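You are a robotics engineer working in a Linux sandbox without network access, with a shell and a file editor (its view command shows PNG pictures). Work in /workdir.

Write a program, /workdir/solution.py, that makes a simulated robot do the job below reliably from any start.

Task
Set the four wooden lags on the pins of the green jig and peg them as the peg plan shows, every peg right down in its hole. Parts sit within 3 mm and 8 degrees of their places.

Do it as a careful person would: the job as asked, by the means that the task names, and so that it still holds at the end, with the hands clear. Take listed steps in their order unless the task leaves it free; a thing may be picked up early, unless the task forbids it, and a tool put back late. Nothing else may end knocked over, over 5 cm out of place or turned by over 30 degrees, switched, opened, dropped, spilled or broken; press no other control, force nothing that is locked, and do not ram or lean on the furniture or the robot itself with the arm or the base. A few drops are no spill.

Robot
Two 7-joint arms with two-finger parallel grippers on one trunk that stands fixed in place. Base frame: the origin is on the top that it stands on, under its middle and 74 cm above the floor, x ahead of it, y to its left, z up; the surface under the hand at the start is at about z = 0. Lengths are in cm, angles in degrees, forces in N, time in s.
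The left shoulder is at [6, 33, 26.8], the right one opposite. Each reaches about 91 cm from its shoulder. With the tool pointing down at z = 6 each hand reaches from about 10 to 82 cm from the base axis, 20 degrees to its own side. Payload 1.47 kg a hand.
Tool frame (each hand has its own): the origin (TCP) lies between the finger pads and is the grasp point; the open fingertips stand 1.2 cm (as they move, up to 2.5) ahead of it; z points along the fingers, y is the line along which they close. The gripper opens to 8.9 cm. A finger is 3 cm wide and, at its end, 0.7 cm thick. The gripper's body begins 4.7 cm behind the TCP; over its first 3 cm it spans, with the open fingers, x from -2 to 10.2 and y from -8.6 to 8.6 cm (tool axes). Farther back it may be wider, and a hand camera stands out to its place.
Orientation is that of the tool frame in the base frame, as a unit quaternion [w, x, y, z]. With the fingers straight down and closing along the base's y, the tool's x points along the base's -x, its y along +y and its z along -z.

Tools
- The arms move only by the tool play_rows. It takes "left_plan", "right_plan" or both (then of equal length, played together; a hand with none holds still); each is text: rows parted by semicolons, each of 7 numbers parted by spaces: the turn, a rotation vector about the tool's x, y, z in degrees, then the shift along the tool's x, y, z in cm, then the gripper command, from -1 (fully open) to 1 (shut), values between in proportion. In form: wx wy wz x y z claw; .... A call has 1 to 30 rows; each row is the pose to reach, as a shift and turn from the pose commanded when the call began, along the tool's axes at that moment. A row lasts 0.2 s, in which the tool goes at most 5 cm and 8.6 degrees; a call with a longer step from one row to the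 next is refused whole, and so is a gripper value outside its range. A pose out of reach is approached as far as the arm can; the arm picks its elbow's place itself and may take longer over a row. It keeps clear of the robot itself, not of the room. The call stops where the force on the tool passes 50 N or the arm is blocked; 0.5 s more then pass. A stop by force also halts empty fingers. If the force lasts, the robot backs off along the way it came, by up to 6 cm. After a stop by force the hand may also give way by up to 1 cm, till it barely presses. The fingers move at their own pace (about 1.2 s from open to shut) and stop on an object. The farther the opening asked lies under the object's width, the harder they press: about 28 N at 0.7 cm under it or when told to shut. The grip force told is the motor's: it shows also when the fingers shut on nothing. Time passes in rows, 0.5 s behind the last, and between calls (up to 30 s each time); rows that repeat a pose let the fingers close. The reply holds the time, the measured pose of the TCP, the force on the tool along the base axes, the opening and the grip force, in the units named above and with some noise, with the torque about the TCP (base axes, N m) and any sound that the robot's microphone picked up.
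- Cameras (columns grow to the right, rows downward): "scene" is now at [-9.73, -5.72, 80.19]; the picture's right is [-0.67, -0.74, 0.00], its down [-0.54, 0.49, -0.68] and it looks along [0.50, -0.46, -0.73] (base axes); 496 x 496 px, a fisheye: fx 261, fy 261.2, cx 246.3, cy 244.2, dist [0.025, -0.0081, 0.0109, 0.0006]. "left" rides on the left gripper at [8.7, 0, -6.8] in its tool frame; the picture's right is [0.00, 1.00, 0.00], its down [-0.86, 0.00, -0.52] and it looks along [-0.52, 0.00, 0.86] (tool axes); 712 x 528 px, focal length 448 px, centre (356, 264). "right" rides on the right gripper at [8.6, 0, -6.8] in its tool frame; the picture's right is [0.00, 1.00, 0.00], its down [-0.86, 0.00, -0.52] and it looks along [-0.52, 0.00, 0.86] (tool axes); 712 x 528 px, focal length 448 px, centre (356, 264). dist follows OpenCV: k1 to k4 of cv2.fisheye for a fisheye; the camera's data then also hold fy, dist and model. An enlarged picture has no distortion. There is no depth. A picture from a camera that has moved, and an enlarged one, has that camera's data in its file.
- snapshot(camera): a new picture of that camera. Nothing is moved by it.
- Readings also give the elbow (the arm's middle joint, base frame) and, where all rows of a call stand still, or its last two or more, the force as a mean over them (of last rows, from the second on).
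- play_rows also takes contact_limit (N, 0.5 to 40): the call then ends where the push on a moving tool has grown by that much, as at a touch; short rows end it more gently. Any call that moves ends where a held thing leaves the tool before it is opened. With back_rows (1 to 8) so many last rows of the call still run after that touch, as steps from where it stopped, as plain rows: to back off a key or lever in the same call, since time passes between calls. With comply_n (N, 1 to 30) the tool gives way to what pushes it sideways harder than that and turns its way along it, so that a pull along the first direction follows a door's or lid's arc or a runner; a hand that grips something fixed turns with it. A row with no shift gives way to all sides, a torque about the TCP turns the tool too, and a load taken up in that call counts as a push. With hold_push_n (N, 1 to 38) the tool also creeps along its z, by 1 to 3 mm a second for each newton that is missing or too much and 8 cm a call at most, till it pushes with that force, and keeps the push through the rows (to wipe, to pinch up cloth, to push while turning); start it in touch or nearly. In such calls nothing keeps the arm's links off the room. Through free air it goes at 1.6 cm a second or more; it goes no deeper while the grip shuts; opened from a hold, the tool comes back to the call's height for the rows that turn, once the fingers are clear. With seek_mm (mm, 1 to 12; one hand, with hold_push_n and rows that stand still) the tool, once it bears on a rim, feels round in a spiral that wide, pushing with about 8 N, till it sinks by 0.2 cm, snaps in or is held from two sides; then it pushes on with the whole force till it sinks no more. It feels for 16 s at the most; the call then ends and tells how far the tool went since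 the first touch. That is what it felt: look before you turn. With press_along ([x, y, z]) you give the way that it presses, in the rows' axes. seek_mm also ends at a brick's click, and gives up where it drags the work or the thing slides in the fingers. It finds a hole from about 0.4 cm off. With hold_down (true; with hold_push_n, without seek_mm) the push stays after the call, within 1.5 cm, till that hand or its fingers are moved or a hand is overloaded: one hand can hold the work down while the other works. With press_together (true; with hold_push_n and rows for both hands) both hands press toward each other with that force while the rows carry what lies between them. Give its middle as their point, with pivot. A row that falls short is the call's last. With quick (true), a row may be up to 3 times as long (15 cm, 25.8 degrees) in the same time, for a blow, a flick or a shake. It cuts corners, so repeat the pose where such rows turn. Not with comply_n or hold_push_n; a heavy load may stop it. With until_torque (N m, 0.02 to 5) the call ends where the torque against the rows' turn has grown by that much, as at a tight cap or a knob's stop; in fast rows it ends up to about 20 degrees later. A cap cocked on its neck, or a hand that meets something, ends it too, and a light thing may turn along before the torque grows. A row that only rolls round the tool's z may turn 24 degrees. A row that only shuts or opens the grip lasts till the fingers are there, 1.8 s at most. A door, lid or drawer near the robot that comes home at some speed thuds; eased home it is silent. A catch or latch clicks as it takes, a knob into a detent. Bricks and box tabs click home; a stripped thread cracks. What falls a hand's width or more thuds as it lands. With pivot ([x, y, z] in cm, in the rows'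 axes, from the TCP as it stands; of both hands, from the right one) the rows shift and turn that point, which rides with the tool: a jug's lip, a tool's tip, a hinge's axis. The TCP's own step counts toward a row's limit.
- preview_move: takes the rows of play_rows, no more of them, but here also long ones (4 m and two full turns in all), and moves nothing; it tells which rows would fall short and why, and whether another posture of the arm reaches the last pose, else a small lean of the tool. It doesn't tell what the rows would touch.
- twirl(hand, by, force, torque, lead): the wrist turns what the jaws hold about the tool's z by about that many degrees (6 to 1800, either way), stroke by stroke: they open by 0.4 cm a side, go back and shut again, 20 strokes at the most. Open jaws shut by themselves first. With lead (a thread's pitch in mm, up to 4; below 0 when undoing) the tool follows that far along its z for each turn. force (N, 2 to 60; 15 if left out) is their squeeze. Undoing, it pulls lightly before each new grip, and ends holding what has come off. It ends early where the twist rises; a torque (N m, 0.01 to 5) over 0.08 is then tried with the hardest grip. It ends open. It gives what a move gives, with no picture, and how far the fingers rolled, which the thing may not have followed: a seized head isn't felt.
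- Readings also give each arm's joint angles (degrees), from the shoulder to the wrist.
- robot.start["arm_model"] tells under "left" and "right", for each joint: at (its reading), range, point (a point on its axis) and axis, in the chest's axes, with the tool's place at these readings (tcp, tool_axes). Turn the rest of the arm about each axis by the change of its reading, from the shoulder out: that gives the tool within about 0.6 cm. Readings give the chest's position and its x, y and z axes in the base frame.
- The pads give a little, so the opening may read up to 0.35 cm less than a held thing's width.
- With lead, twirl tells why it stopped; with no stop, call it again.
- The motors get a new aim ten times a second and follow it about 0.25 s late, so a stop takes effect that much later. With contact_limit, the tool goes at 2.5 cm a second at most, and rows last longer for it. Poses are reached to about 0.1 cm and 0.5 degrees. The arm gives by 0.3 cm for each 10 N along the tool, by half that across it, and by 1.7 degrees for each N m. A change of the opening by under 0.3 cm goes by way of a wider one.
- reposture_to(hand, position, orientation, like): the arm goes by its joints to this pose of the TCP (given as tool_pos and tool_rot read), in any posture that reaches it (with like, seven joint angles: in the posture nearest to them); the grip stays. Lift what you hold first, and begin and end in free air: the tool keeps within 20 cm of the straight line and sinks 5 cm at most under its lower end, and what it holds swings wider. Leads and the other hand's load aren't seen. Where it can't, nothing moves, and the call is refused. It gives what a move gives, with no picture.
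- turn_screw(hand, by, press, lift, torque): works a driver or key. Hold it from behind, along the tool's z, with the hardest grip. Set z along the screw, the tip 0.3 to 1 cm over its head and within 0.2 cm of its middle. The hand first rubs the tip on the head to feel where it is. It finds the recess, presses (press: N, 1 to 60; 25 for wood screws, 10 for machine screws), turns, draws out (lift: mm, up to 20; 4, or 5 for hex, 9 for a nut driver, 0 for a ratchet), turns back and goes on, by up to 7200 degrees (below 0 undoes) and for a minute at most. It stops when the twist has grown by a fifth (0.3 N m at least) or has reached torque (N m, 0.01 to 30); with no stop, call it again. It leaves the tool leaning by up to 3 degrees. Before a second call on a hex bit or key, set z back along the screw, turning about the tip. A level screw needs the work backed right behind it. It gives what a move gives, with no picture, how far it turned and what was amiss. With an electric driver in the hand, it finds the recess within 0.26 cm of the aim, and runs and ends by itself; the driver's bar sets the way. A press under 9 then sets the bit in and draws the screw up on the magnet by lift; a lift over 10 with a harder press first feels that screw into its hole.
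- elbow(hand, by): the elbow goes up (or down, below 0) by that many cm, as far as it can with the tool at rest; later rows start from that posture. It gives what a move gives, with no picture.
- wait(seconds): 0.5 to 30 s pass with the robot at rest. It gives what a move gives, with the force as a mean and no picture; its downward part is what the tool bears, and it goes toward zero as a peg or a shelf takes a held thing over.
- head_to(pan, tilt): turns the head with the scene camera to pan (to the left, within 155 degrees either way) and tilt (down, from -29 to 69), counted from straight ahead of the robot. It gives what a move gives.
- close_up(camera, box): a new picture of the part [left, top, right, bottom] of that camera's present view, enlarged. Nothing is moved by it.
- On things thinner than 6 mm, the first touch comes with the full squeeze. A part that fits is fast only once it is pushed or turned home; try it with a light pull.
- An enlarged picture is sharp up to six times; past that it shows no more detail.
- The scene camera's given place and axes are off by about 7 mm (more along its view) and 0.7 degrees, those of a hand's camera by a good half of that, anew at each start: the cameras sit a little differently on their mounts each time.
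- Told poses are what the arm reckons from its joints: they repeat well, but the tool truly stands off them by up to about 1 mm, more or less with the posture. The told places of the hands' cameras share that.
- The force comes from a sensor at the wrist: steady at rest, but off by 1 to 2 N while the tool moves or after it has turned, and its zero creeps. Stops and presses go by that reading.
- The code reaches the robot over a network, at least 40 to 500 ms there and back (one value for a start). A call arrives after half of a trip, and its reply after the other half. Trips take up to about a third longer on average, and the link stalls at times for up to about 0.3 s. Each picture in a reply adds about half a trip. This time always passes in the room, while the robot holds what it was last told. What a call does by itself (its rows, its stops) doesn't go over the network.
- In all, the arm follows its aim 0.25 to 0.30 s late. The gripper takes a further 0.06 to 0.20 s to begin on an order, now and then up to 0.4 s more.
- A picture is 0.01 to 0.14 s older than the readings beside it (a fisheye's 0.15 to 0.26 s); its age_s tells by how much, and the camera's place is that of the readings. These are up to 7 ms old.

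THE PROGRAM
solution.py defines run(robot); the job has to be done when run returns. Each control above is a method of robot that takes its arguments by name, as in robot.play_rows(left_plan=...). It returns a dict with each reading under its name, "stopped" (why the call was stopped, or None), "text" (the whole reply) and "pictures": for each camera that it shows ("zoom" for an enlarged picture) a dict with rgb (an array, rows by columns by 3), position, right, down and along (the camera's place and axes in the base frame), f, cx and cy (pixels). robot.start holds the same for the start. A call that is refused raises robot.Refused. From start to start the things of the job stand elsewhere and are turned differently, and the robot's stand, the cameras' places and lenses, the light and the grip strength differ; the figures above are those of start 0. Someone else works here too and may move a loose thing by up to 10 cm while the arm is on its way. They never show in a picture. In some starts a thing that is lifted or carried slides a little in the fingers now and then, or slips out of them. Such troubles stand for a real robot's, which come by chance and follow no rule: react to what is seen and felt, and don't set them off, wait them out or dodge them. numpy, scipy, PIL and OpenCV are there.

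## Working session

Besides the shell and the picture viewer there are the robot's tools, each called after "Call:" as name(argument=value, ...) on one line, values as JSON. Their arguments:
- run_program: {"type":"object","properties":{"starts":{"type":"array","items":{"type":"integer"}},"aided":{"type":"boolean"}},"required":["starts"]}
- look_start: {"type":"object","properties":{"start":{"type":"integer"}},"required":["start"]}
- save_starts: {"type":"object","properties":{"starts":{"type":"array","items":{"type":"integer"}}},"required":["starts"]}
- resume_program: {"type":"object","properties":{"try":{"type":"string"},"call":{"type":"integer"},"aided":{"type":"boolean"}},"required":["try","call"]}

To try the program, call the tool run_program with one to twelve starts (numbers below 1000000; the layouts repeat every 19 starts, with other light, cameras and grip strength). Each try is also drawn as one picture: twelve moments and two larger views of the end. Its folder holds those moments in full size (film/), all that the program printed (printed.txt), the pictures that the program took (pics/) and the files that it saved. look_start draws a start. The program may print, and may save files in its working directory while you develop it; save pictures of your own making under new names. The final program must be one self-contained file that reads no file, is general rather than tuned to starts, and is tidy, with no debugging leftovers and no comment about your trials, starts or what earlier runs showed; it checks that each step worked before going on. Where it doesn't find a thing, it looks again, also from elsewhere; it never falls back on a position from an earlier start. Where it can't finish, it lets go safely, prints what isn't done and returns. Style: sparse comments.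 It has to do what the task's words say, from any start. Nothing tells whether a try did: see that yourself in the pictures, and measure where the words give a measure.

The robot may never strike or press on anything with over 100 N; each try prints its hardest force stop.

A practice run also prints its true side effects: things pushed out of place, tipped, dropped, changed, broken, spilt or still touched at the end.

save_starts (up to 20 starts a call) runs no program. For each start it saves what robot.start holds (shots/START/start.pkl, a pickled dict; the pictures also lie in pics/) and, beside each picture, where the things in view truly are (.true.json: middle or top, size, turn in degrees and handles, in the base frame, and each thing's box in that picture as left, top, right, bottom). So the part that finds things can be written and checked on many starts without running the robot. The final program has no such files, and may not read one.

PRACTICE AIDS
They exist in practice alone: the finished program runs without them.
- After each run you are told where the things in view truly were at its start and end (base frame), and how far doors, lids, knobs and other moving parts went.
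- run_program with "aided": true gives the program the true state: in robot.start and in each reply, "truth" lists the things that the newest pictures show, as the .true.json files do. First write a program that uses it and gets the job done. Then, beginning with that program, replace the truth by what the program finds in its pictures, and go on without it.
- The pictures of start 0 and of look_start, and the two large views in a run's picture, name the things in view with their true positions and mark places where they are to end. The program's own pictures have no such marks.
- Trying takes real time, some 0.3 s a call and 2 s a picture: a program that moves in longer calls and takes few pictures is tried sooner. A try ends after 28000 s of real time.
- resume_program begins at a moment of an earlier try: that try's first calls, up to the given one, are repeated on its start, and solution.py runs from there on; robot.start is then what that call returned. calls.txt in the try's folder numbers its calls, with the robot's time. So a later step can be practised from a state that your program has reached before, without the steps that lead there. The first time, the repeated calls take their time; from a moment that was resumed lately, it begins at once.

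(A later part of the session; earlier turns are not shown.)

```bash
cd /workdir && cat dev/src/f_find.py
```

```text
# Finding things

def tints(picture):
    """How yellow, how green and how warm each pixel is."""
    r, g, b = cv2.GaussianBlur(picture.rgb, (0, 0), 0.9).transpose(2, 0, 1) + 3
    return (g - b) / (g + b), (g - np.maximum(r, b)) / (g + r), (r - b) / (r + b)


def hues(picture):
    """Logarithms of green over red, of green over blue and of green, for each pixel."""
    r, g, b = np.log(cv2.GaussianBlur(picture.rgb, (0, 0), 1.2) + 3).transpose(2, 0, 1)
    return np.dstack([g - r, g - b, g])


def window(size):
    return np.ones((int(size) | 1,) * 2, np.uint8)


def patches(mask, area):
    contours, _ = cv2.findContours(mask.astype(np.uint8), cv2.RETR_LIST, cv2.CHAIN_APPROX_NONE)
    return [contour[:, 0] for contour in contours if cv2.contourArea(contour) > area]


def peaks(picture, image, size, least):
    """The pixels where an image has its local maxima, the highest first."""
    mask = (image == cv2.dilate(image, window(size))) & (image > least) & (picture.free > 0)
    return np.argwhere(mask)[np.argsort(-image[mask]), ::-1]


def rectangle(picture, contour, z):
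    """The frame, length and width of the level rectangle round a patch."""
    (x, y), (a, b), angle = cv2.minAreaRect(picture.on_level(contour, z)[:, :2].astype(np.float32))
    return level(x, y, 0, angle + 90 * (a < b)), max(a, b), min(a, b)


def find_jig(pictures):
    found = []
    for picture in pictures:
        yellow, _, warm = tints(picture)
        for contour in (c for limit in (0.3, 0.37, 0.45, 0.52) for c in patches(yellow * picture.free > limit, 150)):
            stripe, length, width = rectangle(picture, contour, PLATE_TOP)
            if not (6 < length < 17.5 and 0.5 < width < 1.7):
                continue
            for end, yaw in itertools.product((1, -1), (0, 180)):
                guess = stripe @ level(end * (STRIPE_HALF[0] - length / 2), yaw=yaw) @ level(y=-STRIPE_AT)
                plate = place(guess, squares(9, 2) * [1, 1.2, 1] + PLATE_TOP * UP)
                if np.mean((sample(warm, picture.pixels(plate)) < 0.12) & picture.sees(plate)) > 0.5:
                    found.append(fit([picture], JIG, fit([picture], JIG_RIM, guess, RAISED, 1).frame, RAISED))
    jig = best_of(found)
    return levelled(jig.frame, 0) if jig.share > 0.55 else None


def calibrate(pictures, jig):
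    """Finds how the camera really sits on the hand, from views of the jig; returns the jig's fit."""
    eye = pictures[0].eye
    guesses = np.vstack([shifted(jig @ level(yaw=yaw), squares(2, 0.2)) for yaw in (-1, 0, 1)])
    frames = [fit([p], JIG, likeliest([p], JIG_RIM, guesses, 0.2).frame, FREE, 0.5).frame for p in pictures]
    for _ in range(3):
        found = [edges(picture, JIG, frame, 0.12) for picture, frame in zip(pictures, frames)]

        def errors(v):
            doubt = untwist(eye.correction @ twist(v[:6])) * [0.5, 0.5, 0.2, 0.6, 0.6, 0.9]
            return np.r_[misfit(pictures, found, jig @ level(v[6], v[7], 0, v[8]), twist(v[:6])), np.tile(doubt, 100)]

        step = solve(errors, 9)
        eye.correction, jig = eye.correction @ twist(step[:6]), jig @ level(step[6], step[7], 0, step[8])
        frames = [jig] * len(pictures)
    return fit(pictures, JIG, jig, reach=0.15)


def find_rack(pictures):
    found = []
    for picture in pictures:
        _, green, warm = tints(picture)
        for limit in (0.06, 0.11, 0.16, 0.21, 0.26):
            grey = cv2.morphologyEx(((warm < limit) & (green < 0.03)) * picture.free, cv2.MORPH_OPEN, window(5))
            for contour in patches(grey, 5000):
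                guess, length, width = rectangle(picture, contour, RACK_TOP)
                if abs(length - 2 * RACK_HALF[0]) < 2 and abs(width - 2 * RACK_HALF[1]) < 2:
                    found.append(fit([picture], RACK, guess, reach=0.9))
    rack = best_of(found)
    return rack.frame if rack.share > 0.6 else None


def find_card(picture):
    """The pose of the plan's green panel: x up its face, y to the left."""
    yellow, green, _ = tints(picture)
    corners = np.array([(1, 1, 0), (1, -1, 0), (-1, -1, 0), (-1, 1, 0)]) * np.r_[PANEL_HALF, 0]
    for green_limit, yellow_limit in ((0.03, 0.45), (0.0, 0.38), (0.06, 0.52)):
        mask = ((green > green_limit) | (yellow > yellow_limit)) * picture.free
        for contour in patches(cv2.morphologyEx(mask, cv2.MORPH_CLOSE, window(5)), 4000):
            hull = cv2.convexHull(contour)
            quad = cv2.approxPolyDP(hull, 0.03 * cv2.arcLength(hull, True), True)[:, 0]
            for first in range(4 * (len(quad) == 4)):
                rays = (np.roll(quad, first, 0) - picture.centre) / picture.focal
                _, spin, shift = cv2.solvePnP(corners, rays, np.eye(3), None)
                guess = picture.frame @ pose(shift.ravel(), cv2.Rodrigues(spin)[0])
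                if abs(guess[2, 1]) < 0.3 and guess[2, 0] > 0.5 and 5 < guess[2, 3] < 25:
                    card = fit([picture], PLAN, guess, FREE, 1.2)
                    if card.share > 0.7:
                        return card.frame
    return None


def read_plan(picture, card):
    """The kind of peg wanted in each hole, by row from the front and column from the stripe."""
    plan = {}
    for (row, x), (column, y) in itertools.product(enumerate(PLAN_ROWS), enumerate(PLAN_COLUMNS)):
        spots = place(card, np.vstack([disc(0.75, 0, x, y), slab((1.45, 0.8), [0], x, y)]))
        if not picture.sees(spots).all():
            return None
        colours = sample(picture.rgb, picture.pixels(spots))
        red, green, _ = np.median(colours[:-4], axis=0) / np.median(colours[-4:], axis=0)
        if green < 0.65:
            plan[row, column] = RED_PEG if red > 1.5 * green else BLACK_PEG
    return plan


def card_wedge(card):
    return Wedge(stump(levelled(card, 0) @ level(2.4, -3.6), (9.7, 21), 0, CARD_TOP), card)


def find_footprints(pictures, known):
    """Whatever else covers the bench, told by its colour from the wood."""
    cells = grid(np.arange(-5, 60, 0.5), np.arange(-100, 30, 0.5), [0]).reshape(130, -1, 3)
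    seen, bare = np.zeros((2, *cells.shape[:2]), bool)
    for picture in pictures:
        colours, shown = sample(hues(picture), picture.pixels(cells)), picture.sees(cells)
        green, yellow, light = (colours - np.median(colours[shown], axis=0)).transpose(2, 0, 1)
        seen |= shown
        bare |= shown & (green > -0.25) & (yellow - green > -0.17) & (light > -0.9)
    labels, _ = ndimage.label(seen & ~bare & (np.min([block.gap(cells) for block in known], axis=0) > 1.5))
    return Footprints(cKDTree(cells[(labels > 0) & (np.bincount(labels.ravel())[labels] > 28), :2]), TRAVEL_FLOOR)


def hole_spots(picture):
    """Where the picture has a dark spot as big as a lag's hole, taken to be at the height of a lag on the bench."""
    size = HOLE_RADIUS * picture.scale_at(LAG_HEIGHT)
    image = np.log(cv2.GaussianBlur(picture.rgb[..., 0], (0, 0), 0.3 * size) + 10)
    depth = cv2.GaussianBlur(cv2.morphologyEx(image, cv2.MORPH_BLACKHAT, window(2.8 * size)), (0, 0), 0.6 * size)
    return picture.on_level(peaks(picture, depth, 2.8 * size, 0.16), LAG_HEIGHT)


def lag_through(picture, spots, holes):
    """The pose, but for its roll, of a lag whose holes are seen at these spots."""
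    rays = unit(spots - picture.frame[:3, 3])
    across = np.eye(3) - rays[:, :, None] * rays[:, None]
    line = np.linalg.svd(np.concatenate([across, across * holes[:, None, None] / 10], 2).reshape(-1, 6))[2][-1]
    middle, along = line.reshape(2, 3) * 10 / norm(line[3:]) * np.sign(line[:3] @ rays[0])
    x, y = unit(along), unit(np.cross(UP, along))
    return pose(picture.frame[:3, 3] + middle, np.c_[x, y, np.cross(x, y)])


def hole_rows(picture):
    """Guesses at lags, from straight rows of evenly spaced spots."""
    spots = hole_spots(picture)
    tree, guesses = cKDTree(spots), {}
    ends = spots[tree.query_pairs(12, output_type='ndarray')].reshape(-1, 2, 3)
    ends = ends[norm(ends[:, 1] - ends[:, 0], axis=1) > 7.5]
    ends = ends[tree.query(np.linspace(ends[:, 0], ends[:, 1], 5))[0].max(0) < 0.3]
    for (a, b), first in itertools.product(ends, range(5)):
        shares = (HOLES - HOLES[first]) / (HOLES[first + 4] - HOLES[first])
        gaps, nearest = tree.query(a + shares[:, None] * (b - a))
        matched = (gaps < 0.8) & (abs(np.cross(spots[nearest] - a, unit(b - a))[:, 2]) < 0.35)
        if matched.sum() >= 7:
            row = tuple(np.where(matched, nearest, -1))
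            guesses[min(row, row[::-1])] = lag_through(picture, spots[nearest[matched]], HOLES[matched])
    return [guess for guess in guesses.values() if 0.3 < guess[2, 3] < 7 and abs(guess[2, 0]) < 0.5]


def lies_flat(part):
    return part.kind is LAG and np.allclose(part.frame[2], [0, 0, 1, LAG_HEIGHT])


def same_lag(picture, *lags):
    """Whether two lags lie on one line in the picture."""
    (a, b), (c, d) = (picture.on_level(picture.pixels(place(lag.frame, grid([-5, 5], [0], [0]))), 2) for lag in lags)
    return norm(a + b - c - d) < 24 and abs(np.cross([c - a, d - a], unit(b - a))[:, 2]).max() < 1.5


def lags_by_holes(picture):
    """Lags that show their holes, the plainest first. Those flat on the bench are exact, the others guesses."""
    fits = []
    for guess in hole_rows(picture):
        guess = likeliest([picture], LAG_FACE, [rolled(guess, angle) for angle in range(-60, 61, 15)], 0.15).frame
        lag = fit([picture], LAG_FACE, guess, FREE)
        middle = picture.on_level(picture.pixels(guess[:3, 3]), LAG_HEIGHT)
        flat = fit([picture], LAG_FACE, level(*middle, yaw_of(guess)))
        plain = (flat.share > 0.9 and lag.frame[2, 3] < LAG_HEIGHT + 0.35
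                 and picture.sees(place(flat.frame, grid(HOLES, [0], [0]))).sum() >= 8)
        fits.append(Fit(flat.frame, flat.share + 1) if plain else lag)
    return [Part(LAG, lag.frame) for lag in sorted(fits, key=lambda lag: -lag.share) if lag.share > 0.65]


def lags_on_edge(picture):
    """Guesses at lags that stand on a narrow side, from long straight edges."""
    least = 8 * picture.scale_at(3)
    red = cv2.GaussianBlur(90 * np.log(picture.rgb[..., 0] / 20 + 1), (0, 0), 1).astype(np.uint8)
    lines = cv2.HoughLinesP(cv2.Canny(red, 8, 20) * picture.free, 1, np.pi / 360, int(least / 2),
                            minLineLength=least, maxLineGap=8)
    fits = []
    for line, z in itertools.product([] if lines is None else lines, (2.6, 4)):
        a, b = picture.on_level(line.reshape(2, 2), z)
        edge = level(*(a + b) / 2, np.degrees(np.arctan2(b[1] - a[1], b[0] - a[0])))
        shifts = grid(np.arange(-7, 7.1, 0.25), [-LAG_HEIGHT / 2, LAG_HEIGHT / 2], [0])
        guess = likeliest([picture], LAG_EDGE[:1], shifted(edge, shifts @ edge[:3, :3].T), 0.25)
        if guess.share > 0.5 and picture.sees(place(guess.frame, slab((8, 0), [0]))).all():
            fits.append(fit([picture], LAG_EDGE[:1], guess.frame, PITCHED))
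    return [Part(LAG_ON_EDGE, lag.frame) for lag in sorted(fits, key=lambda lag: -lag.share)
            if lag.share > 0.75 and 1 < lag.frame[2, 3] < 7]


def confirm_lag(pictures, guess):
    """Fits a guess from the first picture to all of them; None if they don't bear it out."""
    ray = unit(guess.frame[:3, 3] - pictures[0].frame[:3, 3])
    steps = grid(np.arange(-1.6, 1.7, 0.2), np.arange(-5, 5.1, 0.25), [0]) @ [ray, guess.frame[:3, 0], UP]
    kinds = [(guess.kind, rolled(guess.frame, angle)) for angle in range(-45, 46, 15)]
    if guess.kind is LAG:
        kinds += [(LAG_ON_EDGE, frame @ end @ TO_EDGE) for _, frame in kinds for end in LAG.turns]
    rough = [(likeliest(pictures, kind.model, shifted(frame, steps), 0.25), kind)
             for kind, frame in kinds if tilt_of(frame) < 52]
    if not rough:
        return None
    lag, kind = max(rough, key=lambda pair: pair[0].share)
    lag = fit(pictures, kind.model, lag.frame, FREE)
    note('confirm', kind is LAG, lag.share, lag.frame[:3, 3], lag.frame[2, :3])
    if lag.share < 0.65:
        return None
    if kind is LAG and tilt_of(lag.frame) < 8 and lag.frame[2, 3] < LAG_HEIGHT + 0.25:
        lag = fit(pictures, LAG_FACE, levelled(lag.frame, LAG_HEIGHT))
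    return Part(kind, lag.frame)


def lag_on(pictures, seat, row):
    """The lag that sits right down on a row's pins, or None."""
    lag = fit(pictures, LAG_FACE, seat, PITCHED)
    back, here, ahead = sum(likeness(p, LAG_FACE, [lag.frame @ level(x) for x in (-2.35, 0, 2.35)]) for p in pictures)
    off = abs(place(lag.frame, LAG.balls[:, :3]) - place(seat, LAG.balls[:, :3])).max()
    note('seat', row, lag.share, off, here - max(back, ahead))
    seated = lag.share > 0.5 and off < 0.35 and here > max(back, ahead) - 0.1
    return Part(LAG, levelled(lag.frame, SEAT_TOP), row) if seated else None


def held_lag(picture, hold):
    """The pose of the lag between the fingers, near where a hold puts it; or None."""
    lag = fit([picture], LAG_FACE, picture.tool @ inv(hold), PITCHED, 0.6)
    if lag.share < 0.93:
        pivots = [picture.tool @ twist([0, 0, 1.8, 0, pitch, 0]) @ level(z=-1.8) @ inv(hold)
                  for pitch in range(-35, 36, 5)]
        slides = grid(np.arange(-2.7, 2.8, 0.15), [0], np.arange(-0.9, 1, 0.3))
        guesses = [likeliest([picture], LAG_FACE, shifted(T, slides @ T[:3, :3].T), 0.15) for T in pivots]
        lag = best_of([lag] + [fit([picture], LAG_FACE, guess.frame, PITCHED) for guess in guesses])
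    note('heldshare', lag.share)
    return lag.frame if lag.share > 0.6 else None


def peg_view(picture, grey):
    """A copy of a picture that is dark only where it has a peg's black or red, judged against a grey."""
    green, yellow, light = (hues(picture) - grey).transpose(2, 0, 1)
    light = np.minimum(light - 0.15 + 8 * np.clip(green + 0.02, 0, 0.12) + 5 * np.clip(yellow - 0.1, 0, 0.2), 0)
    dark = cv2.morphologyEx(light * picture.free, cv2.MORPH_BLACKHAT, window(4.2 * picture.scale_at(2)))
    black = np.min([(dark - 0.3) / 0.2, (0.02 - green) / 0.04, (0.18 - yellow) / 0.12, (yellow + 0.3) / 0.1], axis=0)
    view = copy.copy(picture)
    view.rgb = np.dstack([100 - 25 * np.clip(np.maximum(black, (-green - 0.65) / 0.3) + 0.5, 0, 1)] * 3)
    return view


def darkness(view):
    return (100 - view.rgb[..., 0]) / 25


def peg_cover(view, hidden):
    """How much of a peg's width round each pixel of a peg view is dark."""
    return cv2.GaussianBlur(np.where(view.free, darkness(view), np.float32(hidden)), (0, 0), 0.45 * view.scale_at(2))


def peg_spots(view):
    return peaks(view, peg_cover(view, 0), 2.5 * view.scale_at(2), 0.45)


def peg_colour(pictures, frame):
    colours = np.vstack([sample(picture.rgb, picture.pixels(place(frame, disc(0.3, -1)))) for picture in pictures])
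    red, green, _ = np.median(colours, axis=0)
    return RED_PEG if red > 1.7 * green + 10 else BLACK_PEG


def peg_in(pictures, socket, name):
    """The peg that stands in a socket, or None. One that is not right down counts as loose."""
    for model in (PEG_HEAD, GLINTING_HEAD):
        guess = best_shift(pictures, model, socket, 0.2, 0.1)
        if guess.share < 0.45:
            continue
        frame, share = fit(pictures, model, guess.frame, MOVED if len(pictures) > 1 else SLID, 0.2)
        proud = frame[2, 3] - socket[2, 3]
        note('socket', name, guess.share, share, frame[:3, 3] - socket[:3, 3])
        if share > 0.55 and distance(frame, socket) < 0.21 and -0.5 < proud < SHANK:
            kind = peg_colour(pictures, frame)
            return Part(kind, frame) if proud > 0.25 else Part(kind, levelled(frame, socket[2, 3]), name)
    return None


def peg_edges(picture, view):
    """A copy of a peg view that holds, for each pixel, the doubled direction of its edge and how dark it is."""
    image = np.log(picture.rgb + 10) @ np.array([[1 / 3, -1, 0], [1 / 3, 1, 1], [1 / 3, 0, -1]])
    across, down = (ndimage.gaussian_filter(image, (1, 1, 0), order) for order in ((0, 1, 0), (1, 0, 0)))
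    doubled = (across + 1j * down) ** 2
    strength = abs(doubled).sum(2) + 1e-9
    crest = np.sqrt(strength / cv2.dilate(strength, window(5))) * view.free
    way = ndimage.gaussian_filter(crest * doubled.sum(2) / (strength + 3 * np.median(strength)), 1.3)
    dark = cv2.dilate(cv2.GaussianBlur(darkness(view), (0, 0), 1.6), window(3))
    edge_map = copy.copy(view)
    edge_map.rgb = np.dstack([way.real, way.imag, dark]).astype(np.float32)
    return edge_map


def likeliest_peg(maps, frames):
    """The best of several nearby poses: that whose outline runs along edges and is dark inside."""
    scores = np.zeros(len(frames))
    for edge_map in maps:
        points, inward, _ = outline(edge_map, WHOLE_PEG, frames[len(frames) // 2])
        pixels = edge_map.pixels(carry(frames, balls_at(points))[..., :3])
        along = (sample(edge_map.rgb, pixels) @ [1, 1j, 0] * (inward @ [1, -1j]) ** 2).real
        scores += (along * (0.2 + 0.8 * sample(edge_map.rgb, pixels + 5 * inward)[..., 2])).mean(1) / len(maps)
    return Fit(frames[scores.argmax()], scores.max())


def polish_peg(maps, peg):
    random, middle = np.random.default_rng(0), level(z=-(HEAD + SHANK) / 2)
    for spread in (1, 0.7, 0.5, 0.3, 0.2):
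        nudges = np.vstack([np.zeros(6), random.normal(0, spread, (100, 6)) * [0.1, 0.1, 0.1, 6, 6, 0]])
        peg = likeliest_peg(maps, peg.frame @ middle @ [twist(nudge) for nudge in nudges] @ inv(middle))
    return peg


def confirm_peg(maps, heads, clutter):
    """The pose of a peg that rests on the clutter, in any attitude, with its head at one of these points; or None."""
    rough = []
    for tilt in range(0, 181, 15):
        for yaw in np.linspace(0, 360, int(23.5 * np.sin(np.radians(tilt))) + 1, endpoint=False):
            frames = shifted(pose(axes=turn(2, yaw) @ turn(1, tilt)) @ level(z=HEAD / 2), heads)
            here, lower = (block_gap(carry(raised(frames, z), BLACK_PEG.balls), clutter) for z in (0, -0.7))
            frames = frames[(here > -0.35) & (lower < -0.35)]
            rough += [likeliest_peg(maps, frames)] if len(frames) else []
    if not rough:
        return None
    frame, score = best_of(polish_peg(maps, peg) for peg in sorted(rough, key=lambda peg: -peg.share)[:4])
    slid = np.mean([likeliest_peg(maps, frame @ [level(z=z)]).share for z in (-0.8, -0.5, 0.5, 0.8)])
    inside = place(frame, np.vstack([disc(0.4, z) for z in (-0.4, -1, -1.6)]))
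    dark = min(sample(edge_map.rgb, edge_map.pixels(inside))[:, 2].mean() for edge_map in maps)
    note('peg', score, score - slid, dark, (score - slid) * dark, place(frame, [0, 0, -1.65]), tilt_of(frame))
    return settled(frame, clutter) if (score - slid) * dark > 0.07 else None


def settled(frame, clutter):
    """A peg's pose, made level or upright if it nearly is and has room to be, and sunk onto the clutter."""
    tilt, bearing = tilt_of(frame), np.degrees(np.arctan2(frame[1, 2], frame[0, 2]))
    nudges = np.vstack([squares(0.24, 0.06) + z * UP for z in np.arange(-0.5, 0.31, 0.02)])
    nudges = nudges[np.argsort(nudges[:, 2] + 0.7 * norm(nudges[:, :2], axis=1))]
    for slope in [square for square, near in ((0, 7), (90, 25), (180, 7)) if abs(tilt - square) < near] + [tilt]:
        head = pose(place(frame, -HEAD / 2 * UP), turn(2, bearing) @ turn(1, slope))
        frames = shifted(head @ level(z=HEAD / 2), nudges)
        free = block_gap(carry(frames, BLACK_PEG.balls), clutter) > -0.02
        if free.any():
            return frames[free.argmax()]
    return frame


def sunk_pegs(pictures, jig):
    """Points in the gaps between the lags that every picture shows less green than the jig's plate."""
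    found = []
    for x in GAPS:
        points = place(jig, grid(x + np.linspace(-0.25, 0.25, 5), np.arange(-8.2, 8.3, 0.1), [2.3])).reshape(5, -1, 3)
        greenest = np.full(points.shape[1], np.nan)
        for picture in pictures:
            green, shown = sample(hues(picture), picture.pixels(points))[..., 0].mean(0), picture.sees(points).all(0)
            if shown.mean() > 0.5:
                greenest = np.fmax(greenest, np.where(shown, green - np.percentile(green[shown], 70), np.nan))
        dip = ndimage.uniform_filter1d(np.nan_to_num(greenest).clip(-0.15), 15)
        note('gap', x, dip.min(), points[2, dip.argmin()])
        if dip.min() < -0.04:
            found.append(points[2, dip.argmin()])
    return found
```

```bash
cd /workdir && cat dev/src/g_bench.py
```

```text
# Keeping track of the bench

class Bench:
    """What is known to be where, and the looking that finds it out."""

    def __init__(self, arm, eye):
        self.arm, self.eye = arm, eye
        self.jig = self.rack = self.grey = self.others = None
        self.wanted = dict.fromkeys(range(len(ROWS)), LAG)
        self.parts = []
        self.dismissed, self.unfound = [], 0

    @property
    def placed(self):
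        return {part.place: part for part in self.parts}

    @property
    def lags(self):
        return [part for part in self.parts if part.is_lag]

    @property
    def pegs(self):
        return [part for part in self.parts if not part.is_lag]

    @property
    def all_seated(self):
        return all(row in self.placed for row in range(len(ROWS)))

    def undone(self):
        """The places that lack their part or hold a wrong one."""
        kinds = {part.place: part.kind for part in self.parts if part.place not in (None, IN_RACK)}
        return [name for name in {**self.wanted, **kinds} if kinds.get(name) is not self.wanted.get(name)]

    def lacking(self):
        """How many of the pegs that the plan needs are unaccounted for."""
        return sum(max(sum(wanted is kind for wanted in self.wanted.values())
                       - sum(peg.kind is kind for peg in self.pegs), 0) for kind in (BLACK_PEG, RED_PEG))

    def socket(self, name):
        """The pose of a part that is right down in a row or a hole."""
        if isinstance(name, int):
            return self.jig @ level(ROWS[name], 0, SEAT_TOP, -90)
        row, column = name
        return self.placed[row].frame @ level(HOLES[column + 1], 0, HEAD)

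    def empty_holes(self):
        holes = itertools.product(range(len(ROWS)), range(len(PLAN_COLUMNS)))
        return [hole for hole in holes if hole[0] in self.placed and hole not in self.placed]

    def rack_sockets(self):
        """Those that are empty."""
        sockets = [] if self.rack is None else [pose(hole + HEAD * UP) for hole in place(self.rack, RACK_HOLES)]
        return [socket for socket in sockets if all(distance(socket, peg.frame) > 1 for peg in self.pegs)]

    def landmark(self, name):
        """The model, the pose and the free axes of what shows where a place is."""
        if isinstance(name, int):
            return JIG, self.jig, FLAT
        if name == IN_RACK:
            holes = [place(inv(self.rack), socket[:3, 3]) for socket in self.rack_sockets()]
            return [Shape(disc(HOLE_RADIUS, RACK_TOP, x, y), DARK, 16) for x, y, _ in holes], self.rack, SLID
        holes = [shape for column, shape in enumerate(LAG_HOLES[1:-1]) if (name[0], column) not in self.placed]
        return LAG_FACE[:1] + holes, self.placed[name[0]].frame, FLAT

    def fixtures(self):
        return ([stump(self.jig, JIG_HALF, 0, PLATE_TOP)]
                + [stump(self.jig @ level(y=y), RAIL_HALF, 0, RAIL_TOP) for y in PINS]
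                + ([] if self.rack is None else [stump(self.rack, RACK_HALF, 0, RACK_TOP)]))

    def clutter(self, but=None):
        """The low things that the fingers have to miss, the bench itself first."""
        pins = [stump(self.jig @ pose(pin), (0, 0), 0.4, PIN_TOP) for pin in grid(ROWS, PINS, [0])]
        return ([stump(level(), (999, 999), 0, 0)] + self.fixtures() + pins
                + [part.block for part in self.parts if part is not but])

    def around(self, radius, bearing, z=0):
        return self.arm.chain.shoulder * [1, 1, 0] + radius * direction(bearing, 90) + z * UP

    def sweep(self, near=None, height=44):
        """Views from above all round the arm; those near a point first, if one is given."""
        stops = [(26, -55), (26, 0), (26, 55), (36, 30), (34, -30), (22, 85), (38, 60), (22, -95), (36, -75), (20, 30),
                 (20, -28), (36, 0), (48, 42)]
        spots = sorted((self.around(*stop) for stop in stops), key=lambda spot: near is None or norm(spot - near))
        return self.eye.views(*[(spot, height) for spot in spots])

    def get_bearings(self):
        """Finds the jig and reads the plan; returns the wide pictures that it took."""
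        pictures = []
        for picture in self.sweep():
            pictures.append(picture)
            if len(pictures) >= 3 and (jig := find_jig(pictures[-3:])) is not None:
                break
        else:
            raise Setback('the jig is not to be seen')
        note('jig', jig[:2, 3], yaw_of(jig))
        card = self.read_card(jig)
        beyond_rack = [stump(jig @ level(0, -72), (40, 30), 0, 18), stump(jig @ level(25, -62), (15, 30), 0, CARD_TOP)]
        self.arm.tall_things = [card_wedge(card)] + beyond_rack
        self.arm.floor, self.arm.far_edge = TRAVEL_FLOOR, card[0, 3] + 5
        close = [picture for height, heading, slant in ((22, 0, 25), (28, 90, 0), (28, -90, 0))
                 for picture in self.eye.views((jig[:3, 3] + PLATE_TOP * UP, height, 0, slant),
                                               headings=heading + np.arange(-20, 21, 20))]
        found = calibrate(close + [p for p in pictures if p.sees(place(jig, slab((6, 8), [1]))).all()], jig)
        note('calibrated', found.share, found.frame[:2, 3], yaw_of(found.frame), untwist(self.eye.correction))
        if len(close) < 2 or found.share < 0.5:
            self.eye.correction = np.eye(4)
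            raise Setback('the views of the jig do not agree')
        self.jig, self.rack = found.frame, find_rack(pictures)
        self.others = find_footprints(pictures, self.fixtures() + self.arm.stands + self.arm.tall_things[:1])
        return pictures

    def read_card(self, jig):
        behind = place(jig, [24, 0, 0]) - self.arm.chain.shoulder
        for swing in (-4, -20, 12, -40, 32, -60, 52):
            bearing = np.degrees(np.arctan2(behind[1], behind[0])) + swing
            for picture in self.eye.views((self.around(41, bearing, 11), 47, bearing + 180, 30), headings=[bearing]):
                card = find_card(picture)
                if card is not None and (plan := read_plan(picture, card)):
                    note('card', card[:3, 3], yaw_of(card), ''.join(f'{r}{c}{v.name[0]} ' for (r, c), v in plan.items()))
                    self.wanted = {**dict.fromkeys(range(len(ROWS)), LAG), **plan}
                    return card
        raise Setback('the peg plan is not to be seen')

    def take_stock(self):
        """Looks afresh at what is done and at where the other parts are."""
        last_spot = self.arm.aim[:3, 3] * [1, 1, 0]
        hints = [place(peg.frame, -HEAD / 2 * UP) for peg in self.pegs if peg.place is None]
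        if self.jig is None:
            wide, close = self.get_bearings()[::-1], []
            last_spot = self.jig[:3, 3] if self.rack is None else self.rack[:3, 3]
        else:
            wide, close = self.eye.views((last_spot, 42), (place(self.jig, [0, 14, 0]), 44)), self.check_jig()
        self.seek_lags(itertools.chain(wide, self.sweep(place(self.jig, [3, 26, 0]))))
        if self.lacking():
            self.seek_strays(close + self.check_rack(), hints + self.sunk_pegs(close), last_spot)
        self.mind_heights()
        note('STOCK', self.lacking(), *[f'{p.kind.name[0]}{"E" * (p.kind is LAG_ON_EDGE)}{p.middle.round(1)}t{tilt_of(p.frame):.0f}{p.place or ""}' for p in self.parts if p.place is None], 'rack', sum(p.place == IN_RACK for p in self.parts), 'undone', len(self.undone()))

    def mind_heights(self):
        self.arm.floor = max([TRAVEL_FLOOR] + [part.top + 0.5 for part in self.parts])

    def pair(self, frame):
        pictures = list(self.eye.views(*[(frame[:3, 3], 32, yaw_of(frame) + side, 13) for side in (0, 180)]))
        if len(pictures) < 2:
            raise NoWay('no viewpoint is in reach')
        return pictures

    def check_jig(self):
        pictures = self.pair(self.jig)
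        seated = {lag.place: lag for lag in self.lags if lag.place is not None}
        self.parts = []
        for row in range(len(ROWS)):
            lag = lag_on(pictures, self.socket(row), row)
            # A loose lag may hide one that is seated.
            self.parts += filter(None, [lag or (seated.get(row) if len(seated) < len(ROWS) else None)])
        self.parts += filter(None, [peg_in(pictures, self.socket(hole), hole) for hole in self.empty_holes()])
        return pictures

    def check_rack(self):
        sweep = self.sweep()
        while True:
            pictures = [] if self.rack is None else self.pair(self.rack)
            if pictures and (rack := fit(pictures, RACK, self.rack, reach=0.9)).share > 0.5:
                break
            if (picture := next(sweep, None)) is None:
                raise Setback('the peg rack is not to be seen')
            self.rack = find_rack([picture])
        self.rack = rack.frame
        note('rack', rack.share)
        top = place(self.rack, squares(5, 0.5) + RACK_TOP * UP)
        self.grey = np.median(np.vstack([sample(hues(picture), picture.pixels(top)) for picture in pictures]), axis=0)
        self.parts += filter(None, [peg_in(pictures, socket, IN_RACK) for socket in self.rack_sockets()])
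        return pictures

    def seek_lags(self, pictures):
        taken = []
        while len(self.lags) < len(ROWS) and (picture := next(pictures, None)):
            taken.append(picture)
            self.add_lags(picture, lags_by_holes(picture))
            for picture in taken if len(taken) == 4 else taken[4:][-1:]:
                self.add_lags(picture, lags_on_edge(picture))

    def add_lags(self, picture, guesses):
        tried = []
        for guess in guesses:
            if (len(self.lags) == len(ROWS) or self.arm.tall_things[0].gap(guess.middle) < 0
                    or any(same_lag(picture, lag, guess) for lag in self.lags + tried)):
                continue
            tried.append(guess)
            note('guess', guess.kind is LAG, lies_flat(guess), guess.middle, yaw_of(guess.frame))
            if not lies_flat(guess):
                sides = [(guess.middle, 34, yaw_of(guess.frame) + side, 36) for side in (90, -90)]
                guess = confirm_lag([picture, *self.eye.views(*sides)], guess)
            if guess and not any(same_lag(picture, lag, guess) for lag in self.lags):
                self.parts.append(guess)

    def without_pegs(self, picture, but=None):
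        return picture.without(place(peg.frame, PEG_HEAD[0].corners) for peg in self.pegs if peg is not but)

    def sunk_pegs(self, pictures):
        return sunk_pegs([self.without_pegs(picture) for picture in pictures], self.jig) if self.all_seated else []

    def peg_edges(self, picture, but=None):
        return peg_edges(picture, self.without_pegs(peg_view(picture, self.grey), but))

    def peg_view(self, picture):
        """Leaves out what is known to look dark: pegs, gaps between lags, rails, the arm's foot, the rack's sides."""
        shades = [place(self.jig, slab((0.8, LAG_HALF[0]), [SEAT_TOP], x))
                  for row, x in enumerate(GAPS) if {row, row + 1} <= set(self.placed)]
        shades += [place(self.jig, slab((2.9, RAIL_HALF[1]), [PLATE_TOP, RAIL_TOP], x, y))
                   for row, x in enumerate(ROWS) if row not in self.placed for y in PINS]
        for axis in () if self.rack is None else (0, 1):
            side, camera = slab(RACK_HALF, [0, RACK_TOP]), place(inv(self.rack), picture.frame[:3, 3])[axis]
            if abs(camera) > RACK_HALF[axis]:
                shades.append(place(self.rack, side[side[:, axis] * camera > 0]))
        foot = disc(7.1, 0.5, *self.arm.chain.shoulder[:2])
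        return self.without_pegs(peg_view(picture, self.grey)).without(shades + [foot])

    def seek_strays(self, pictures, hints, last_spot):
        """Searches ever farther for pegs that are neither in the rack nor in a hole."""
        channel = place(self.jig, [0, -JIG_HALF[1] - 1, 0])
        pictures = itertools.chain(pictures, self.eye.views((channel, 34)), self.sweep(last_spot, 34))
        heights = np.arange(0.6, 5.5, 0.2)
        lines = itertools.chain([grid([x], [y], heights) for x, y, _ in hints],
                                (np.array([picture.on_level(pixel, z) for z in heights])
                                 for picture in pictures for pixel in peg_spots(self.peg_view(picture))))
        while self.lacking() > self.unfound and (line := next(lines, None)) is not None:
            known = [peg.block for peg in self.pegs if peg.place is None] + self.dismissed + [self.others]
            in_reach = line[0, 0] > BENCH_EDGE and norm(line[0] - self.around(0, 0)) < 62
            if in_reach and block_gap(balls_at(line), known + self.arm.stands + self.arm.tall_things) > 0:
                self.examine(line)
        self.unfound = self.lacking()

    def examine(self, line):
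        """Looks closely along a line of points that may pass through a peg."""
        clutter = self.clutter()
        spot = line[np.argmax(block_gap(balls_at(line)[:, None], clutter) > 0.5)]
        note('examine', spot)
        pictures = list(self.eye.views(*[(spot, 21, bearing, 27) for bearing in (0, 120, 240)], blocks=clutter))
        peg = self.peg_near(pictures, line, spot) if len(pictures) > 1 else None
        if peg is None:
            self.dismissed.append(stump(pose(spot), (0, 0), 1, spot[2] + 1))
        else:
            self.parts.append(peg)

    def peg_near(self, pictures, line, spot):
        """A peg in a hole, loose, or sunk between two lags; else None."""
        sockets = [(self.socket(hole), hole) for hole in self.empty_holes()]
        for socket, name in sockets + [(socket, IN_RACK) for socket in self.rack_sockets()]:
            if distance(socket, pose(spot)) < 1.5 and (peg := peg_in(pictures, socket, name)):
                return peg
        clutter = self.clutter()
        heads = np.unique((np.vstack([point + squares(1.4, 0.2) for point in line]) * 5).round(), axis=0) / 5
        heads = heads[block_gap(balls_at(heads)[:, None], clutter + self.arm.stands) > 0.4]
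        cover = sum(sample(peg_cover(self.peg_view(picture), 0.6), picture.pixels(heads)) for picture in pictures)
        frame = confirm_peg([self.peg_edges(p) for p in pictures], heads[np.argsort(-cover)[:1200]], clutter)
        for point in self.sunk_pegs(pictures) if frame is None else ():
            if norm((point - spot)[:2]) < 2.5:
                frame = level(*point[:2], PLATE_TOP, yaw_of(self.jig) + 90) @ level(HEAD / 2) @ LYING
        return None if frame is None else Part(peg_colour(pictures, frame), frame)
```

```bash
cd /workdir && cat dev/src/h_job.py; cat dev/hook.py
```

```text
# The job

Reach = namedtuple('Reach', 'cost part frame joints')
Move = namedtuple('Move', 'cost grip up down')
NO_MOVE = Move(np.inf, None, None, None)
MOST_STEPS, MOST_SEARCHES, MOST_UNDOINGS, MOST_SETBACKS_IN_A_ROW = 90, 3, 14, 12


def cheapest(options):
    return min(options, key=lambda option: option.cost)


def load_of(kind, hold):
    """A held part as balls in the tool frame, with room for it to swing a little."""
    balls = carry(inv(hold), kind.balls)
    balls[:, 3] += 0.12 * np.maximum(norm(balls[:, :3], axis=1) - 5, 0)
    return balls


class Job:
    def __init__(self, robot):
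        self.arm = Arm(robot)
        self.eye = Eye(robot, self.arm)
        self.bench = Bench(self.arm, self.eye)
        self.held = self.grip = None
        self.failures, self.undoings = [], 0

    # Choosing the next move

    def sockets(self, part):
        """The open places on the jig that want such a part, the most cramped first."""
        bench = self.bench
        names = [name for name, kind in bench.wanted.items() if kind is part.kind and name not in bench.placed]
        if not part.is_lag and not bench.all_seated:
            return []
        goals = [Part(part.kind, bench.socket(name), name) for name in names]
        return sorted(goals, key=lambda goal: distance(goal.frame, self.arm.column.frame))

    def rack_holes(self, part):
        return [] if part.is_lag else [Part(part.kind, frame, IN_RACK, 4) for frame in self.bench.rack_sockets()]

    def clearings(self, part):
        """Free places on the bench from which a part will be easy to take again."""
        arm, bench = self.arm, self.bench
        spots = [bench.around(radius, bearing) for radius in (28, 33, 38, 43) for bearing in range(-60, 71, 10)]
        frames = np.array([level(*spot, yaw) @ rest for spot in spots for yaw in range(0, 360, 30)
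                           for rest in part.kind.rests])
        room = block_gap(carry(frames, part.kind.balls), bench.clutter(part)[1:] + arm.tall_things + [bench.others])
        costs = np.maximum(7 - room, 0) + norm(frames[:, :3, 3] - bench.jig[:3, 3], axis=1) / 10
        goals = [Part(part.kind, frames[k], None, costs[k]) for k in np.argsort(costs)[:72] if room[k] > 1.5]
        for goal in goals:
            if tilt_of(goal.frame) > 80:
                righting = next(grip for grip in part.kind.grips if grip.short)
                goal.cost += 2 * arm.best_posture(goal.frame @ righting.hold, righting.opening)[0] - 4
        return [goal for goal in goals if np.isfinite(goal.cost)]

    def digging(self, peg):
        """A peg that can't be had beside a lag is freed by taking that lag off, after its pegs."""
        bench = self.bench
        rows = [[part for part in bench.pegs if isinstance(part.place, tuple) and part.place[0] == lag.place] + [lag]
                for lag in bench.lags if lag.place is not None and lag.block.beside(peg.middle) < 2.5]
        for *pegs, lag in sorted(rows, key=lambda parts: len(parts) + 2 * (parts[-1].place == 0)):
            for part in pegs or [lag]:
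                yield [part], self.rack_holes(part) or self.clearings(part)

    def chores(self):
        """Parts that could be moved and where to, the most pressing first."""
        bench = self.bench
        spare = [part for part in bench.parts if bench.wanted.get(part.place) is not part.kind]
        spare.sort(key=lambda part: (part.place == IN_RACK, -round(part.top), distance(part.frame, bench.jig)))
        lags, pegs = [part for part in spare if lies_flat(part)], [part for part in spare if not part.is_lag]
        for part in spare:
            if part not in lags and (part.is_lag or bench.fixtures()[0].beside(part.middle) < 0):
                yield [part], self.sockets(part) + self.rack_holes(part)
                yield [part], self.clearings(part)
                if not part.is_lag and self.undoings < MOST_UNDOINGS:
                    yield from self.digging(part)
        for seat in self.sockets(lags[0]) if lags else []:
            yield lags, [seat]
        for lag in lags:
            yield [lag], self.clearings(lag)
        holes = {hole.place: hole for peg in pegs for hole in self.sockets(peg)}
        for hole in sorted(holes.values(), key=lambda hole: distance(hole.frame, self.arm.column.frame)):
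            yield from (([peg], self.sockets(peg) if peg.place is None else [hole])
                        for peg in pegs if peg.kind is hole.kind)
        for peg in (peg for peg in pegs if peg.place != IN_RACK):
            yield [peg], self.rack_holes(peg)
            yield [peg], self.clearings(peg)

    def roomy(self, parts, grip, opening, clutter, short=0):
        """The poses of the parts, as they look alike, in which the hand has room; each with its cost."""
        owners = [part for part in parts for _ in part.kind.turns]
        frames = np.reshape([part.frame @ spin @ level(z=short) for part in parts for spin in part.kind.turns], (-1, 4, 4))
        tools, hand = frames @ grip.hold, hand_balls(opening)
        index = np.flatnonzero((tools[:, 2, 2] < -0.4) & (abs(tools[:, 2, 1]) < 0.75))
        index = index[block_gap(carry(tools[index], hand), clutter) > 0.05]
        tools = tools[index]
        room = np.min([block_gap(carry(backed(tools, height), hand), clutter) for height in (0.25, 1.2, 2.5)], axis=0)
        costs = 8 * np.maximum(0.35 - room, 0) + 5 * np.clip(0.5 - block_gap(carry(tools, hand), [self.bench.others]), 0, 2)
        for failure in self.failures:
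            costs += 5 * (abs(place(failure, 4 * np.eye(3)) - carry(tools, balls_at(4 * np.eye(3)))[..., :3]).max((1, 2)) < 1.5)
        return sorted((Reach(cost + owners[k].cost, owners[k], frames[k], None)
                       for k, cost in zip(index[room > 0.05], costs[room > 0.05])), key=lambda reach: reach.cost)

    def reachable(self, options, grip, opening):
        """Those that the arm gets to, with its posture above each."""
        arm, found = self.arm, []
        for option in options[:400]:
            tool = option.frame @ grip.hold
            cost, joints = arm.best_posture(tool, opening)
            if joints is not None:
                above = arm.over(tool, opening, load_of(option.part.kind, grip.hold))
                _, joints = arm.best_posture(above, opening, joints)
            if joints is not None:
                found.append(option._replace(cost=option.cost + cost, joints=joints))
            if len(found) == 40:
                break
        return found

    def grips(self, part, goals, clutter):
        """The usual grips; then, for a stray peg that is only to be laid elsewhere, any that the room allows."""
        yield from part.kind.grips
        if not part.is_lag and part.place is None and any(goal.place is None for goal in goals):
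            near = [block for block in clutter if block.gap(part.middle) < 6]
            ways = [turn(2, yaw_of(self.bench.jig) + swing) @ turn(0, 180) @ turn(1, lean)
                    for swing in range(0, 360, 15) for lean in np.arange(-60, 61, 7.5)]
            grips = [makeshift_grip(part, axes, near) for axes in ways
                     if self.arm.best_posture(pose(part.middle, axes) @ level(z=-2), 4)[1] is not None]
            yield from sorted(filter(None, grips), key=lambda grip: grip.cost)[:30]

    def plan(self, part, goals, best):
        """The cheapest way to bring a part to one of the goals, unless the best so far is cheaper."""
        clutter = self.bench.clutter(part) + self.arm.tall_things
        loose = [other.block for other in self.bench.parts if other.place is None and other is not part]
        goals = [goal for goal in goals if all(block_gap(carry(raised(goal.frame, height), part.kind.balls), loose) > 0.05
                                               for height in (0, 1, 2, 3))]
        for grip in self.grips(part, goals, clutter):
            if grip.cost + 1.5 > best.cost:
                break
            ups = self.roomy([part], grip, grip.opening, clutter)
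            downs = ups and self.roomy(goals, grip, grip.release, clutter, grip.short)
            ups = downs and self.reachable(ups, grip, grip.opening)
            for up, down in itertools.product(ups, ups and self.reachable(downs, grip, grip.release)):
                swing = abs(up.joints - down.joints).max() / 120 + abs(up.joints - self.arm.joints).max() / 240
                best = cheapest([best, Move(grip.cost + up.cost + down.cost + swing, grip, up, down)])
        return best

    def next_move(self):
        for parts, goals in self.chores():
            best = NO_MOVE
            for part in parts if goals else []:
                best = self.plan(part, goals, best)
            if best is not NO_MOVE:
                return best
        return None

    # Handling

    def hover(self, tool, like):
        arm = self.arm
        for _ in range(3):
            _, joints = arm.best_posture(arm.over(tool, arm.opening, arm.load), arm.opening, like)
            if joints is None:
                break
            try:
                arm.travel(joints)
            except NoWay:
                continue
            return self.eye.snap()
        raise NoWay('the hand cannot get over the place')

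    def sight(self, picture, part, frame):
        """Where exactly a part lies that is expected at this pose."""
        if part.is_lag:
            seen, share = fit([picture], part.kind.model, frame, reach=0.5)
        elif part.place is None:
            seen, share = likeliest_peg([self.bench.peg_edges(picture, part)], shifted(frame, squares(0.3, 0.03)))
            share *= 3
        else:
            seen, share = fit([picture], PEG_HEAD, best_shift([picture], PEG_HEAD, frame, 0.5, 0.05).frame, SLID, 0.12)
        note('sight', share, seen[:3, 3] - frame[:3, 3])
        if share < (0.65 if part.kind is LAG else 0.3) or distance(seen, frame) > 0.7:
            raise Setback(f'the {part.kind.name} is not where it was')
        return seen

    def take(self, up, grip):
        arm, part = self.arm, up.part
        arm.set_opening(grip.opening)
        self.failures.append(up.frame @ grip.hold)
        picture = self.hover(up.frame @ grip.hold, up.joints)
        frame = up.frame if grip.slack else self.sight(picture, part, up.frame)
        tool = frame @ grip.hold
        arm.glide(backed(tool, max(arm.aim[2, 3] - tool[2, 3] - 0.5, 0)))
        if arm.feel(tool, 8) > 0.25:
            raise Setback('the fingers met something on their way down')
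        if part.is_lag:
            self.sight(self.eye.snap(), part, frame)
        arm.set_opening(0)
        note('gripped', arm.opening, arm.reading['right_finger_force'], arm.reading['right_wrist_force'])
        if not -0.4 - grip.slack < arm.opening - grip.width < 0.25 + grip.slack:
            raise Setback(f'the fingers did not close on the {part.kind.name}')
        self.bench.parts.remove(part)
        self.undoings += self.bench.wanted.get(part.place) is part.kind
        self.held, self.grip, arm.load = part, grip, load_of(part.kind, grip.hold)
        if part.is_lag and not lies_flat(part):
            self.lift_gently(2.2)
        self.bench.mind_heights()
        arm.rise()
        self.failures.pop()

    def lift_gently(self, height):
        if self.arm.feel(raised(self.arm.aim, height), 18) > 0.5:
            self.arm.release(self.grip.release)
            raise Setback(f'the {self.held.kind.name} is caught')

    def check_hold(self, picture):
        """Measures how a lag sits in the fingers, since it may have slid, and lifts it clear if it has swung."""
        if self.held.kind is LAG and (frame := held_lag(picture, self.grip.hold)) is not None:
            note('held', untwist(self.grip.hold @ inv(picture.tool) @ frame))
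            self.grip = self.grip._replace(hold=inv(frame) @ picture.tool)
            self.arm.load = load_of(LAG, self.grip.hold)
            if tilt_of(frame) > 3:
                self.arm.rise()

    def line_up(self, picture, down, clearance):
        """Brings the held part just over its place, as the picture shows both; returns how far off that place is."""
        arm, (model, mark, free) = self.arm, self.bench.landmark(down.part.place)
        self.check_hold(picture)
        seen = fit([picture], model, mark, free, 0.25)
        note('mark', seen.share, untwist(inv(mark) @ seen.frame)[[0, 1, 5]])
        error = seen.frame @ inv(mark) if seen.share > 0.3 else np.eye(4)
        tool = error @ down.frame @ self.grip.hold
        if (arm.best_posture(tool, arm.opening, arm.joints)[1] is None
                or block_gap(carry(tool, hand_balls(arm.opening)), self.bench.clutter()) < -0.1):
            raise NoWay(f'the {self.held.kind.name} sits too far askew in the fingers')
        arm.glide(raised(tool, max(arm.aim[2, 3] - tool[2, 3], clearance)), raised(tool, clearance))
        return error

    def insert(self, picture, down):
        """Lowers the held part into its place, feeling round where it lands on a rim; returns where that place is."""
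        arm = self.arm
        clearance, slack = (2.3, 0.25) if self.held.is_lag else (SHANK + 0.7, 0.85 - self.grip.short)
        for _ in range(3):
            error = self.line_up(picture, down, clearance)
            if self.held.is_lag:
                error = self.line_up(self.eye.snap(), down, clearance)
            tool = error @ down.frame @ self.grip.hold
            arm.feel(raised(tool, -0.8), 6)
            note('down', arm.measured()[2, 3] - tool[2, 3], arm.reading['right_wrist_force'])
            for tries_left in (2, 1, 0):
                if arm.measured()[2, 3] - tool[2, 3] < slack:
                    return error @ down.part.frame
                if not (tries_left and arm.feel_round(14, 0.4)):
                    break
                note('seek', arm.measured()[:3, 3] - tool[:3, 3])
            self.lift_gently(1)
            arm.rise()
            picture = self.eye.snap()
        raise Setback(f'the {self.held.kind.name} does not go into its place')

    def put(self, down):
        """Brings the held part to a goal; tells whether it is then known to be there."""
        arm, goal = self.arm, down.part
        self.failures.append(down.frame @ self.grip.hold)
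        aside = level() if goal.is_lag or goal.place is None else level(-1)
        picture = self.hover(down.frame @ aside @ self.grip.hold, down.joints)
        if goal.place is None:
            self.check_hold(picture)
            tool = down.frame @ self.grip.hold
            arm.glide(arm.over(tool, arm.opening, arm.load), backed(tool, 2))
            self.let_go(backed(tool, -1))
            self.failures.pop()
            self.bench.parts.append(goal)
            return False
        frame = self.insert(picture, down)
        self.failures.pop()
        arm.release(self.grip.release)
        arm.glide(raised(arm.aim, max(5 * goal.is_lag, arm.over(arm.aim, arm.opening)[2, 3] - arm.aim[2, 3])))
        picture = self.eye.snap()
        part = lag_on([picture], frame, goal.place) if goal.is_lag else peg_in([picture], frame, goal.place)
        if part is None:
            raise Setback(f'the {goal.kind.name} does not seem to be in its place')
        self.bench.parts.append(part)
        return True

    def let_go(self, toward):
        self.arm.feel(toward, 5)
        self.arm.release(self.grip.release)
        self.arm.rise()

    def recover(self):
        """Sets aside what is still held, then withdraws."""
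        if len(self.arm.load):
            with contextlib.suppress(Setback):
                self.check_hold(self.eye.snap())
                self.arm.rise()
                downs = self.roomy(self.clearings(self.held), self.grip, self.grip.release, self.bench.clutter()[1:])
                if downs := self.reachable(downs, self.grip, self.grip.release):
                    self.put(cheapest(downs))
        self.withdraw()

    def withdraw(self):
        """Lowers anything held till it rests, lets go and takes the hand up."""
        arm = self.arm
        if len(arm.load):
            self.let_go(raised(arm.aim, -arm.aim[2, 3]))
        if arm.claw == 1 and arm.opening > 0.3:
            arm.release(arm.opening + 0.6)
        arm.floor = max(arm.floor, TRAVEL_FLOOR + 3)
        arm.rise()

    def work(self):
        """Moves one part after another, and looks afresh when in doubt and before it stops."""
        bench, sure, searches, setbacks = self.bench, False, 0, 0
        for _ in range(MOST_STEPS):
            try:
                if not sure:
                    bench.take_stock()
                if move := self.next_move():
                    note('MOVE', move.up.part.kind.name, move.up.part.middle, '->', move.down.part.place, move.down.part.middle, 'cost', move.cost, 'grip', move.grip.cost, move.grip.hold[:3, 3], move.down.joints.round())
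                    self.take(move.up, move.grip)
                    sure, setbacks = self.put(move.down), 0
                    continue
                searches += not sure
                if not sure and (not bench.undone() or searches == MOST_SEARCHES):
                    return
                bench.dismissed, bench.unfound = [], 0
            except (Setback, self.arm.robot.Refused) as setback:
                note('SETBACK', setback)
                print(f'Setback: {setback}.')
                with contextlib.suppress(Setback, self.arm.robot.Refused):
                    self.recover()
                setbacks += 1
                if setbacks == MOST_SETBACKS_IN_A_ROW:
                    return
            sure = False


def run(robot):
    job = Job(robot)
    try:
        job.arm.park_left()
        job.work()
    except Exception as error:
        note('ERROR', __import__('traceback').format_exc())
        print(f'Stopped by {error!r}.')
        with contextlib.suppress(Setback, robot.Refused):
            job.withdraw()
    undone = [f'lag {name + 1}' if isinstance(name, int) else f'hole {name[1] + 1} of lag {name[0] + 1}'
              for name in job.bench.undone()]
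    print(f"Not done: {', '.join(undone)}." if undone else 'All lags are on their pins and pegged as the plan shows.')


# ---- development hooks (not part of the final file) ----
import pickle as _pickle, time as _time, traceback as _tb
_run = run


class _Logged:
    def __init__(self, robot):
        self._r, self.start, self.Refused = robot, robot.start, robot.Refused
        self.last, self.n, self.log, self.pics = robot.start, 0, [], 0

    def __getattr__(self, name):
        f = getattr(self._r, name)

        def call(**kw):
            self.n += 1
            try:
                o = f(**kw)
            except self.Refused as e:
                self.log.append(dict(n=self.n, name=name, kw=kw, refused=str(e)))
                note('REFUSED', name, str(e)[:150])
                raise
            if 'right_tool_pos' in o:
                self.last = o
            e = dict(n=self.n, name=name, kw=kw, out={k: v for k, v in o.items() if k != 'pictures'})
            if o.get('pictures'):
                self.pics += 1
                p = list(o['pictures'].values())[0]
                e['shot'] = {k: v for k, v in p.items() if k != 'rgb'}
                e['pic'] = self.pics
                e['opening'] = self.last['right_opening']
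                e['correction'] = _EYE[0].correction.copy() if _EYE else np.eye(4)
            self.log.append(e)
            return o
        return call


_EYE, _ROB = [], []
_eye_init = Eye.__init__


def _init(self, *a):
    _eye_init(self, *a)
    _EYE.append(self)


Eye.__init__ = _init


def note(*a):
    r = _ROB[0]
    with np.printoptions(precision=2, suppress=True, linewidth=200):
        with open('notes.txt', 'a') as f:
            print(f"[{r.last.get('time', 0):.0f}s c{r.n} p{r.pics}]", *[f'{x:.2f}' if isinstance(x, float) else x for x in a], file=f)


def run(robot):
    r = _Logged(robot)
    _ROB.append(r)
    try:
        _run(r)
    except Exception:
        note(_tb.format_exc())
        print(_tb.format_exc()[-900:])
    finally:
        start = {k: v for k, v in robot.start.items() if k != 'pictures'}
        start['pictures'] = {c: {k: v for k, v in p.items() if k != 'rgb'} for c, p in robot.start.get('pictures', {}).items()}
        _pickle.dump(dict(start=start, log=r.log), open('log.pkl', 'wb'))
        note('END cpu', _time.process_time())
```

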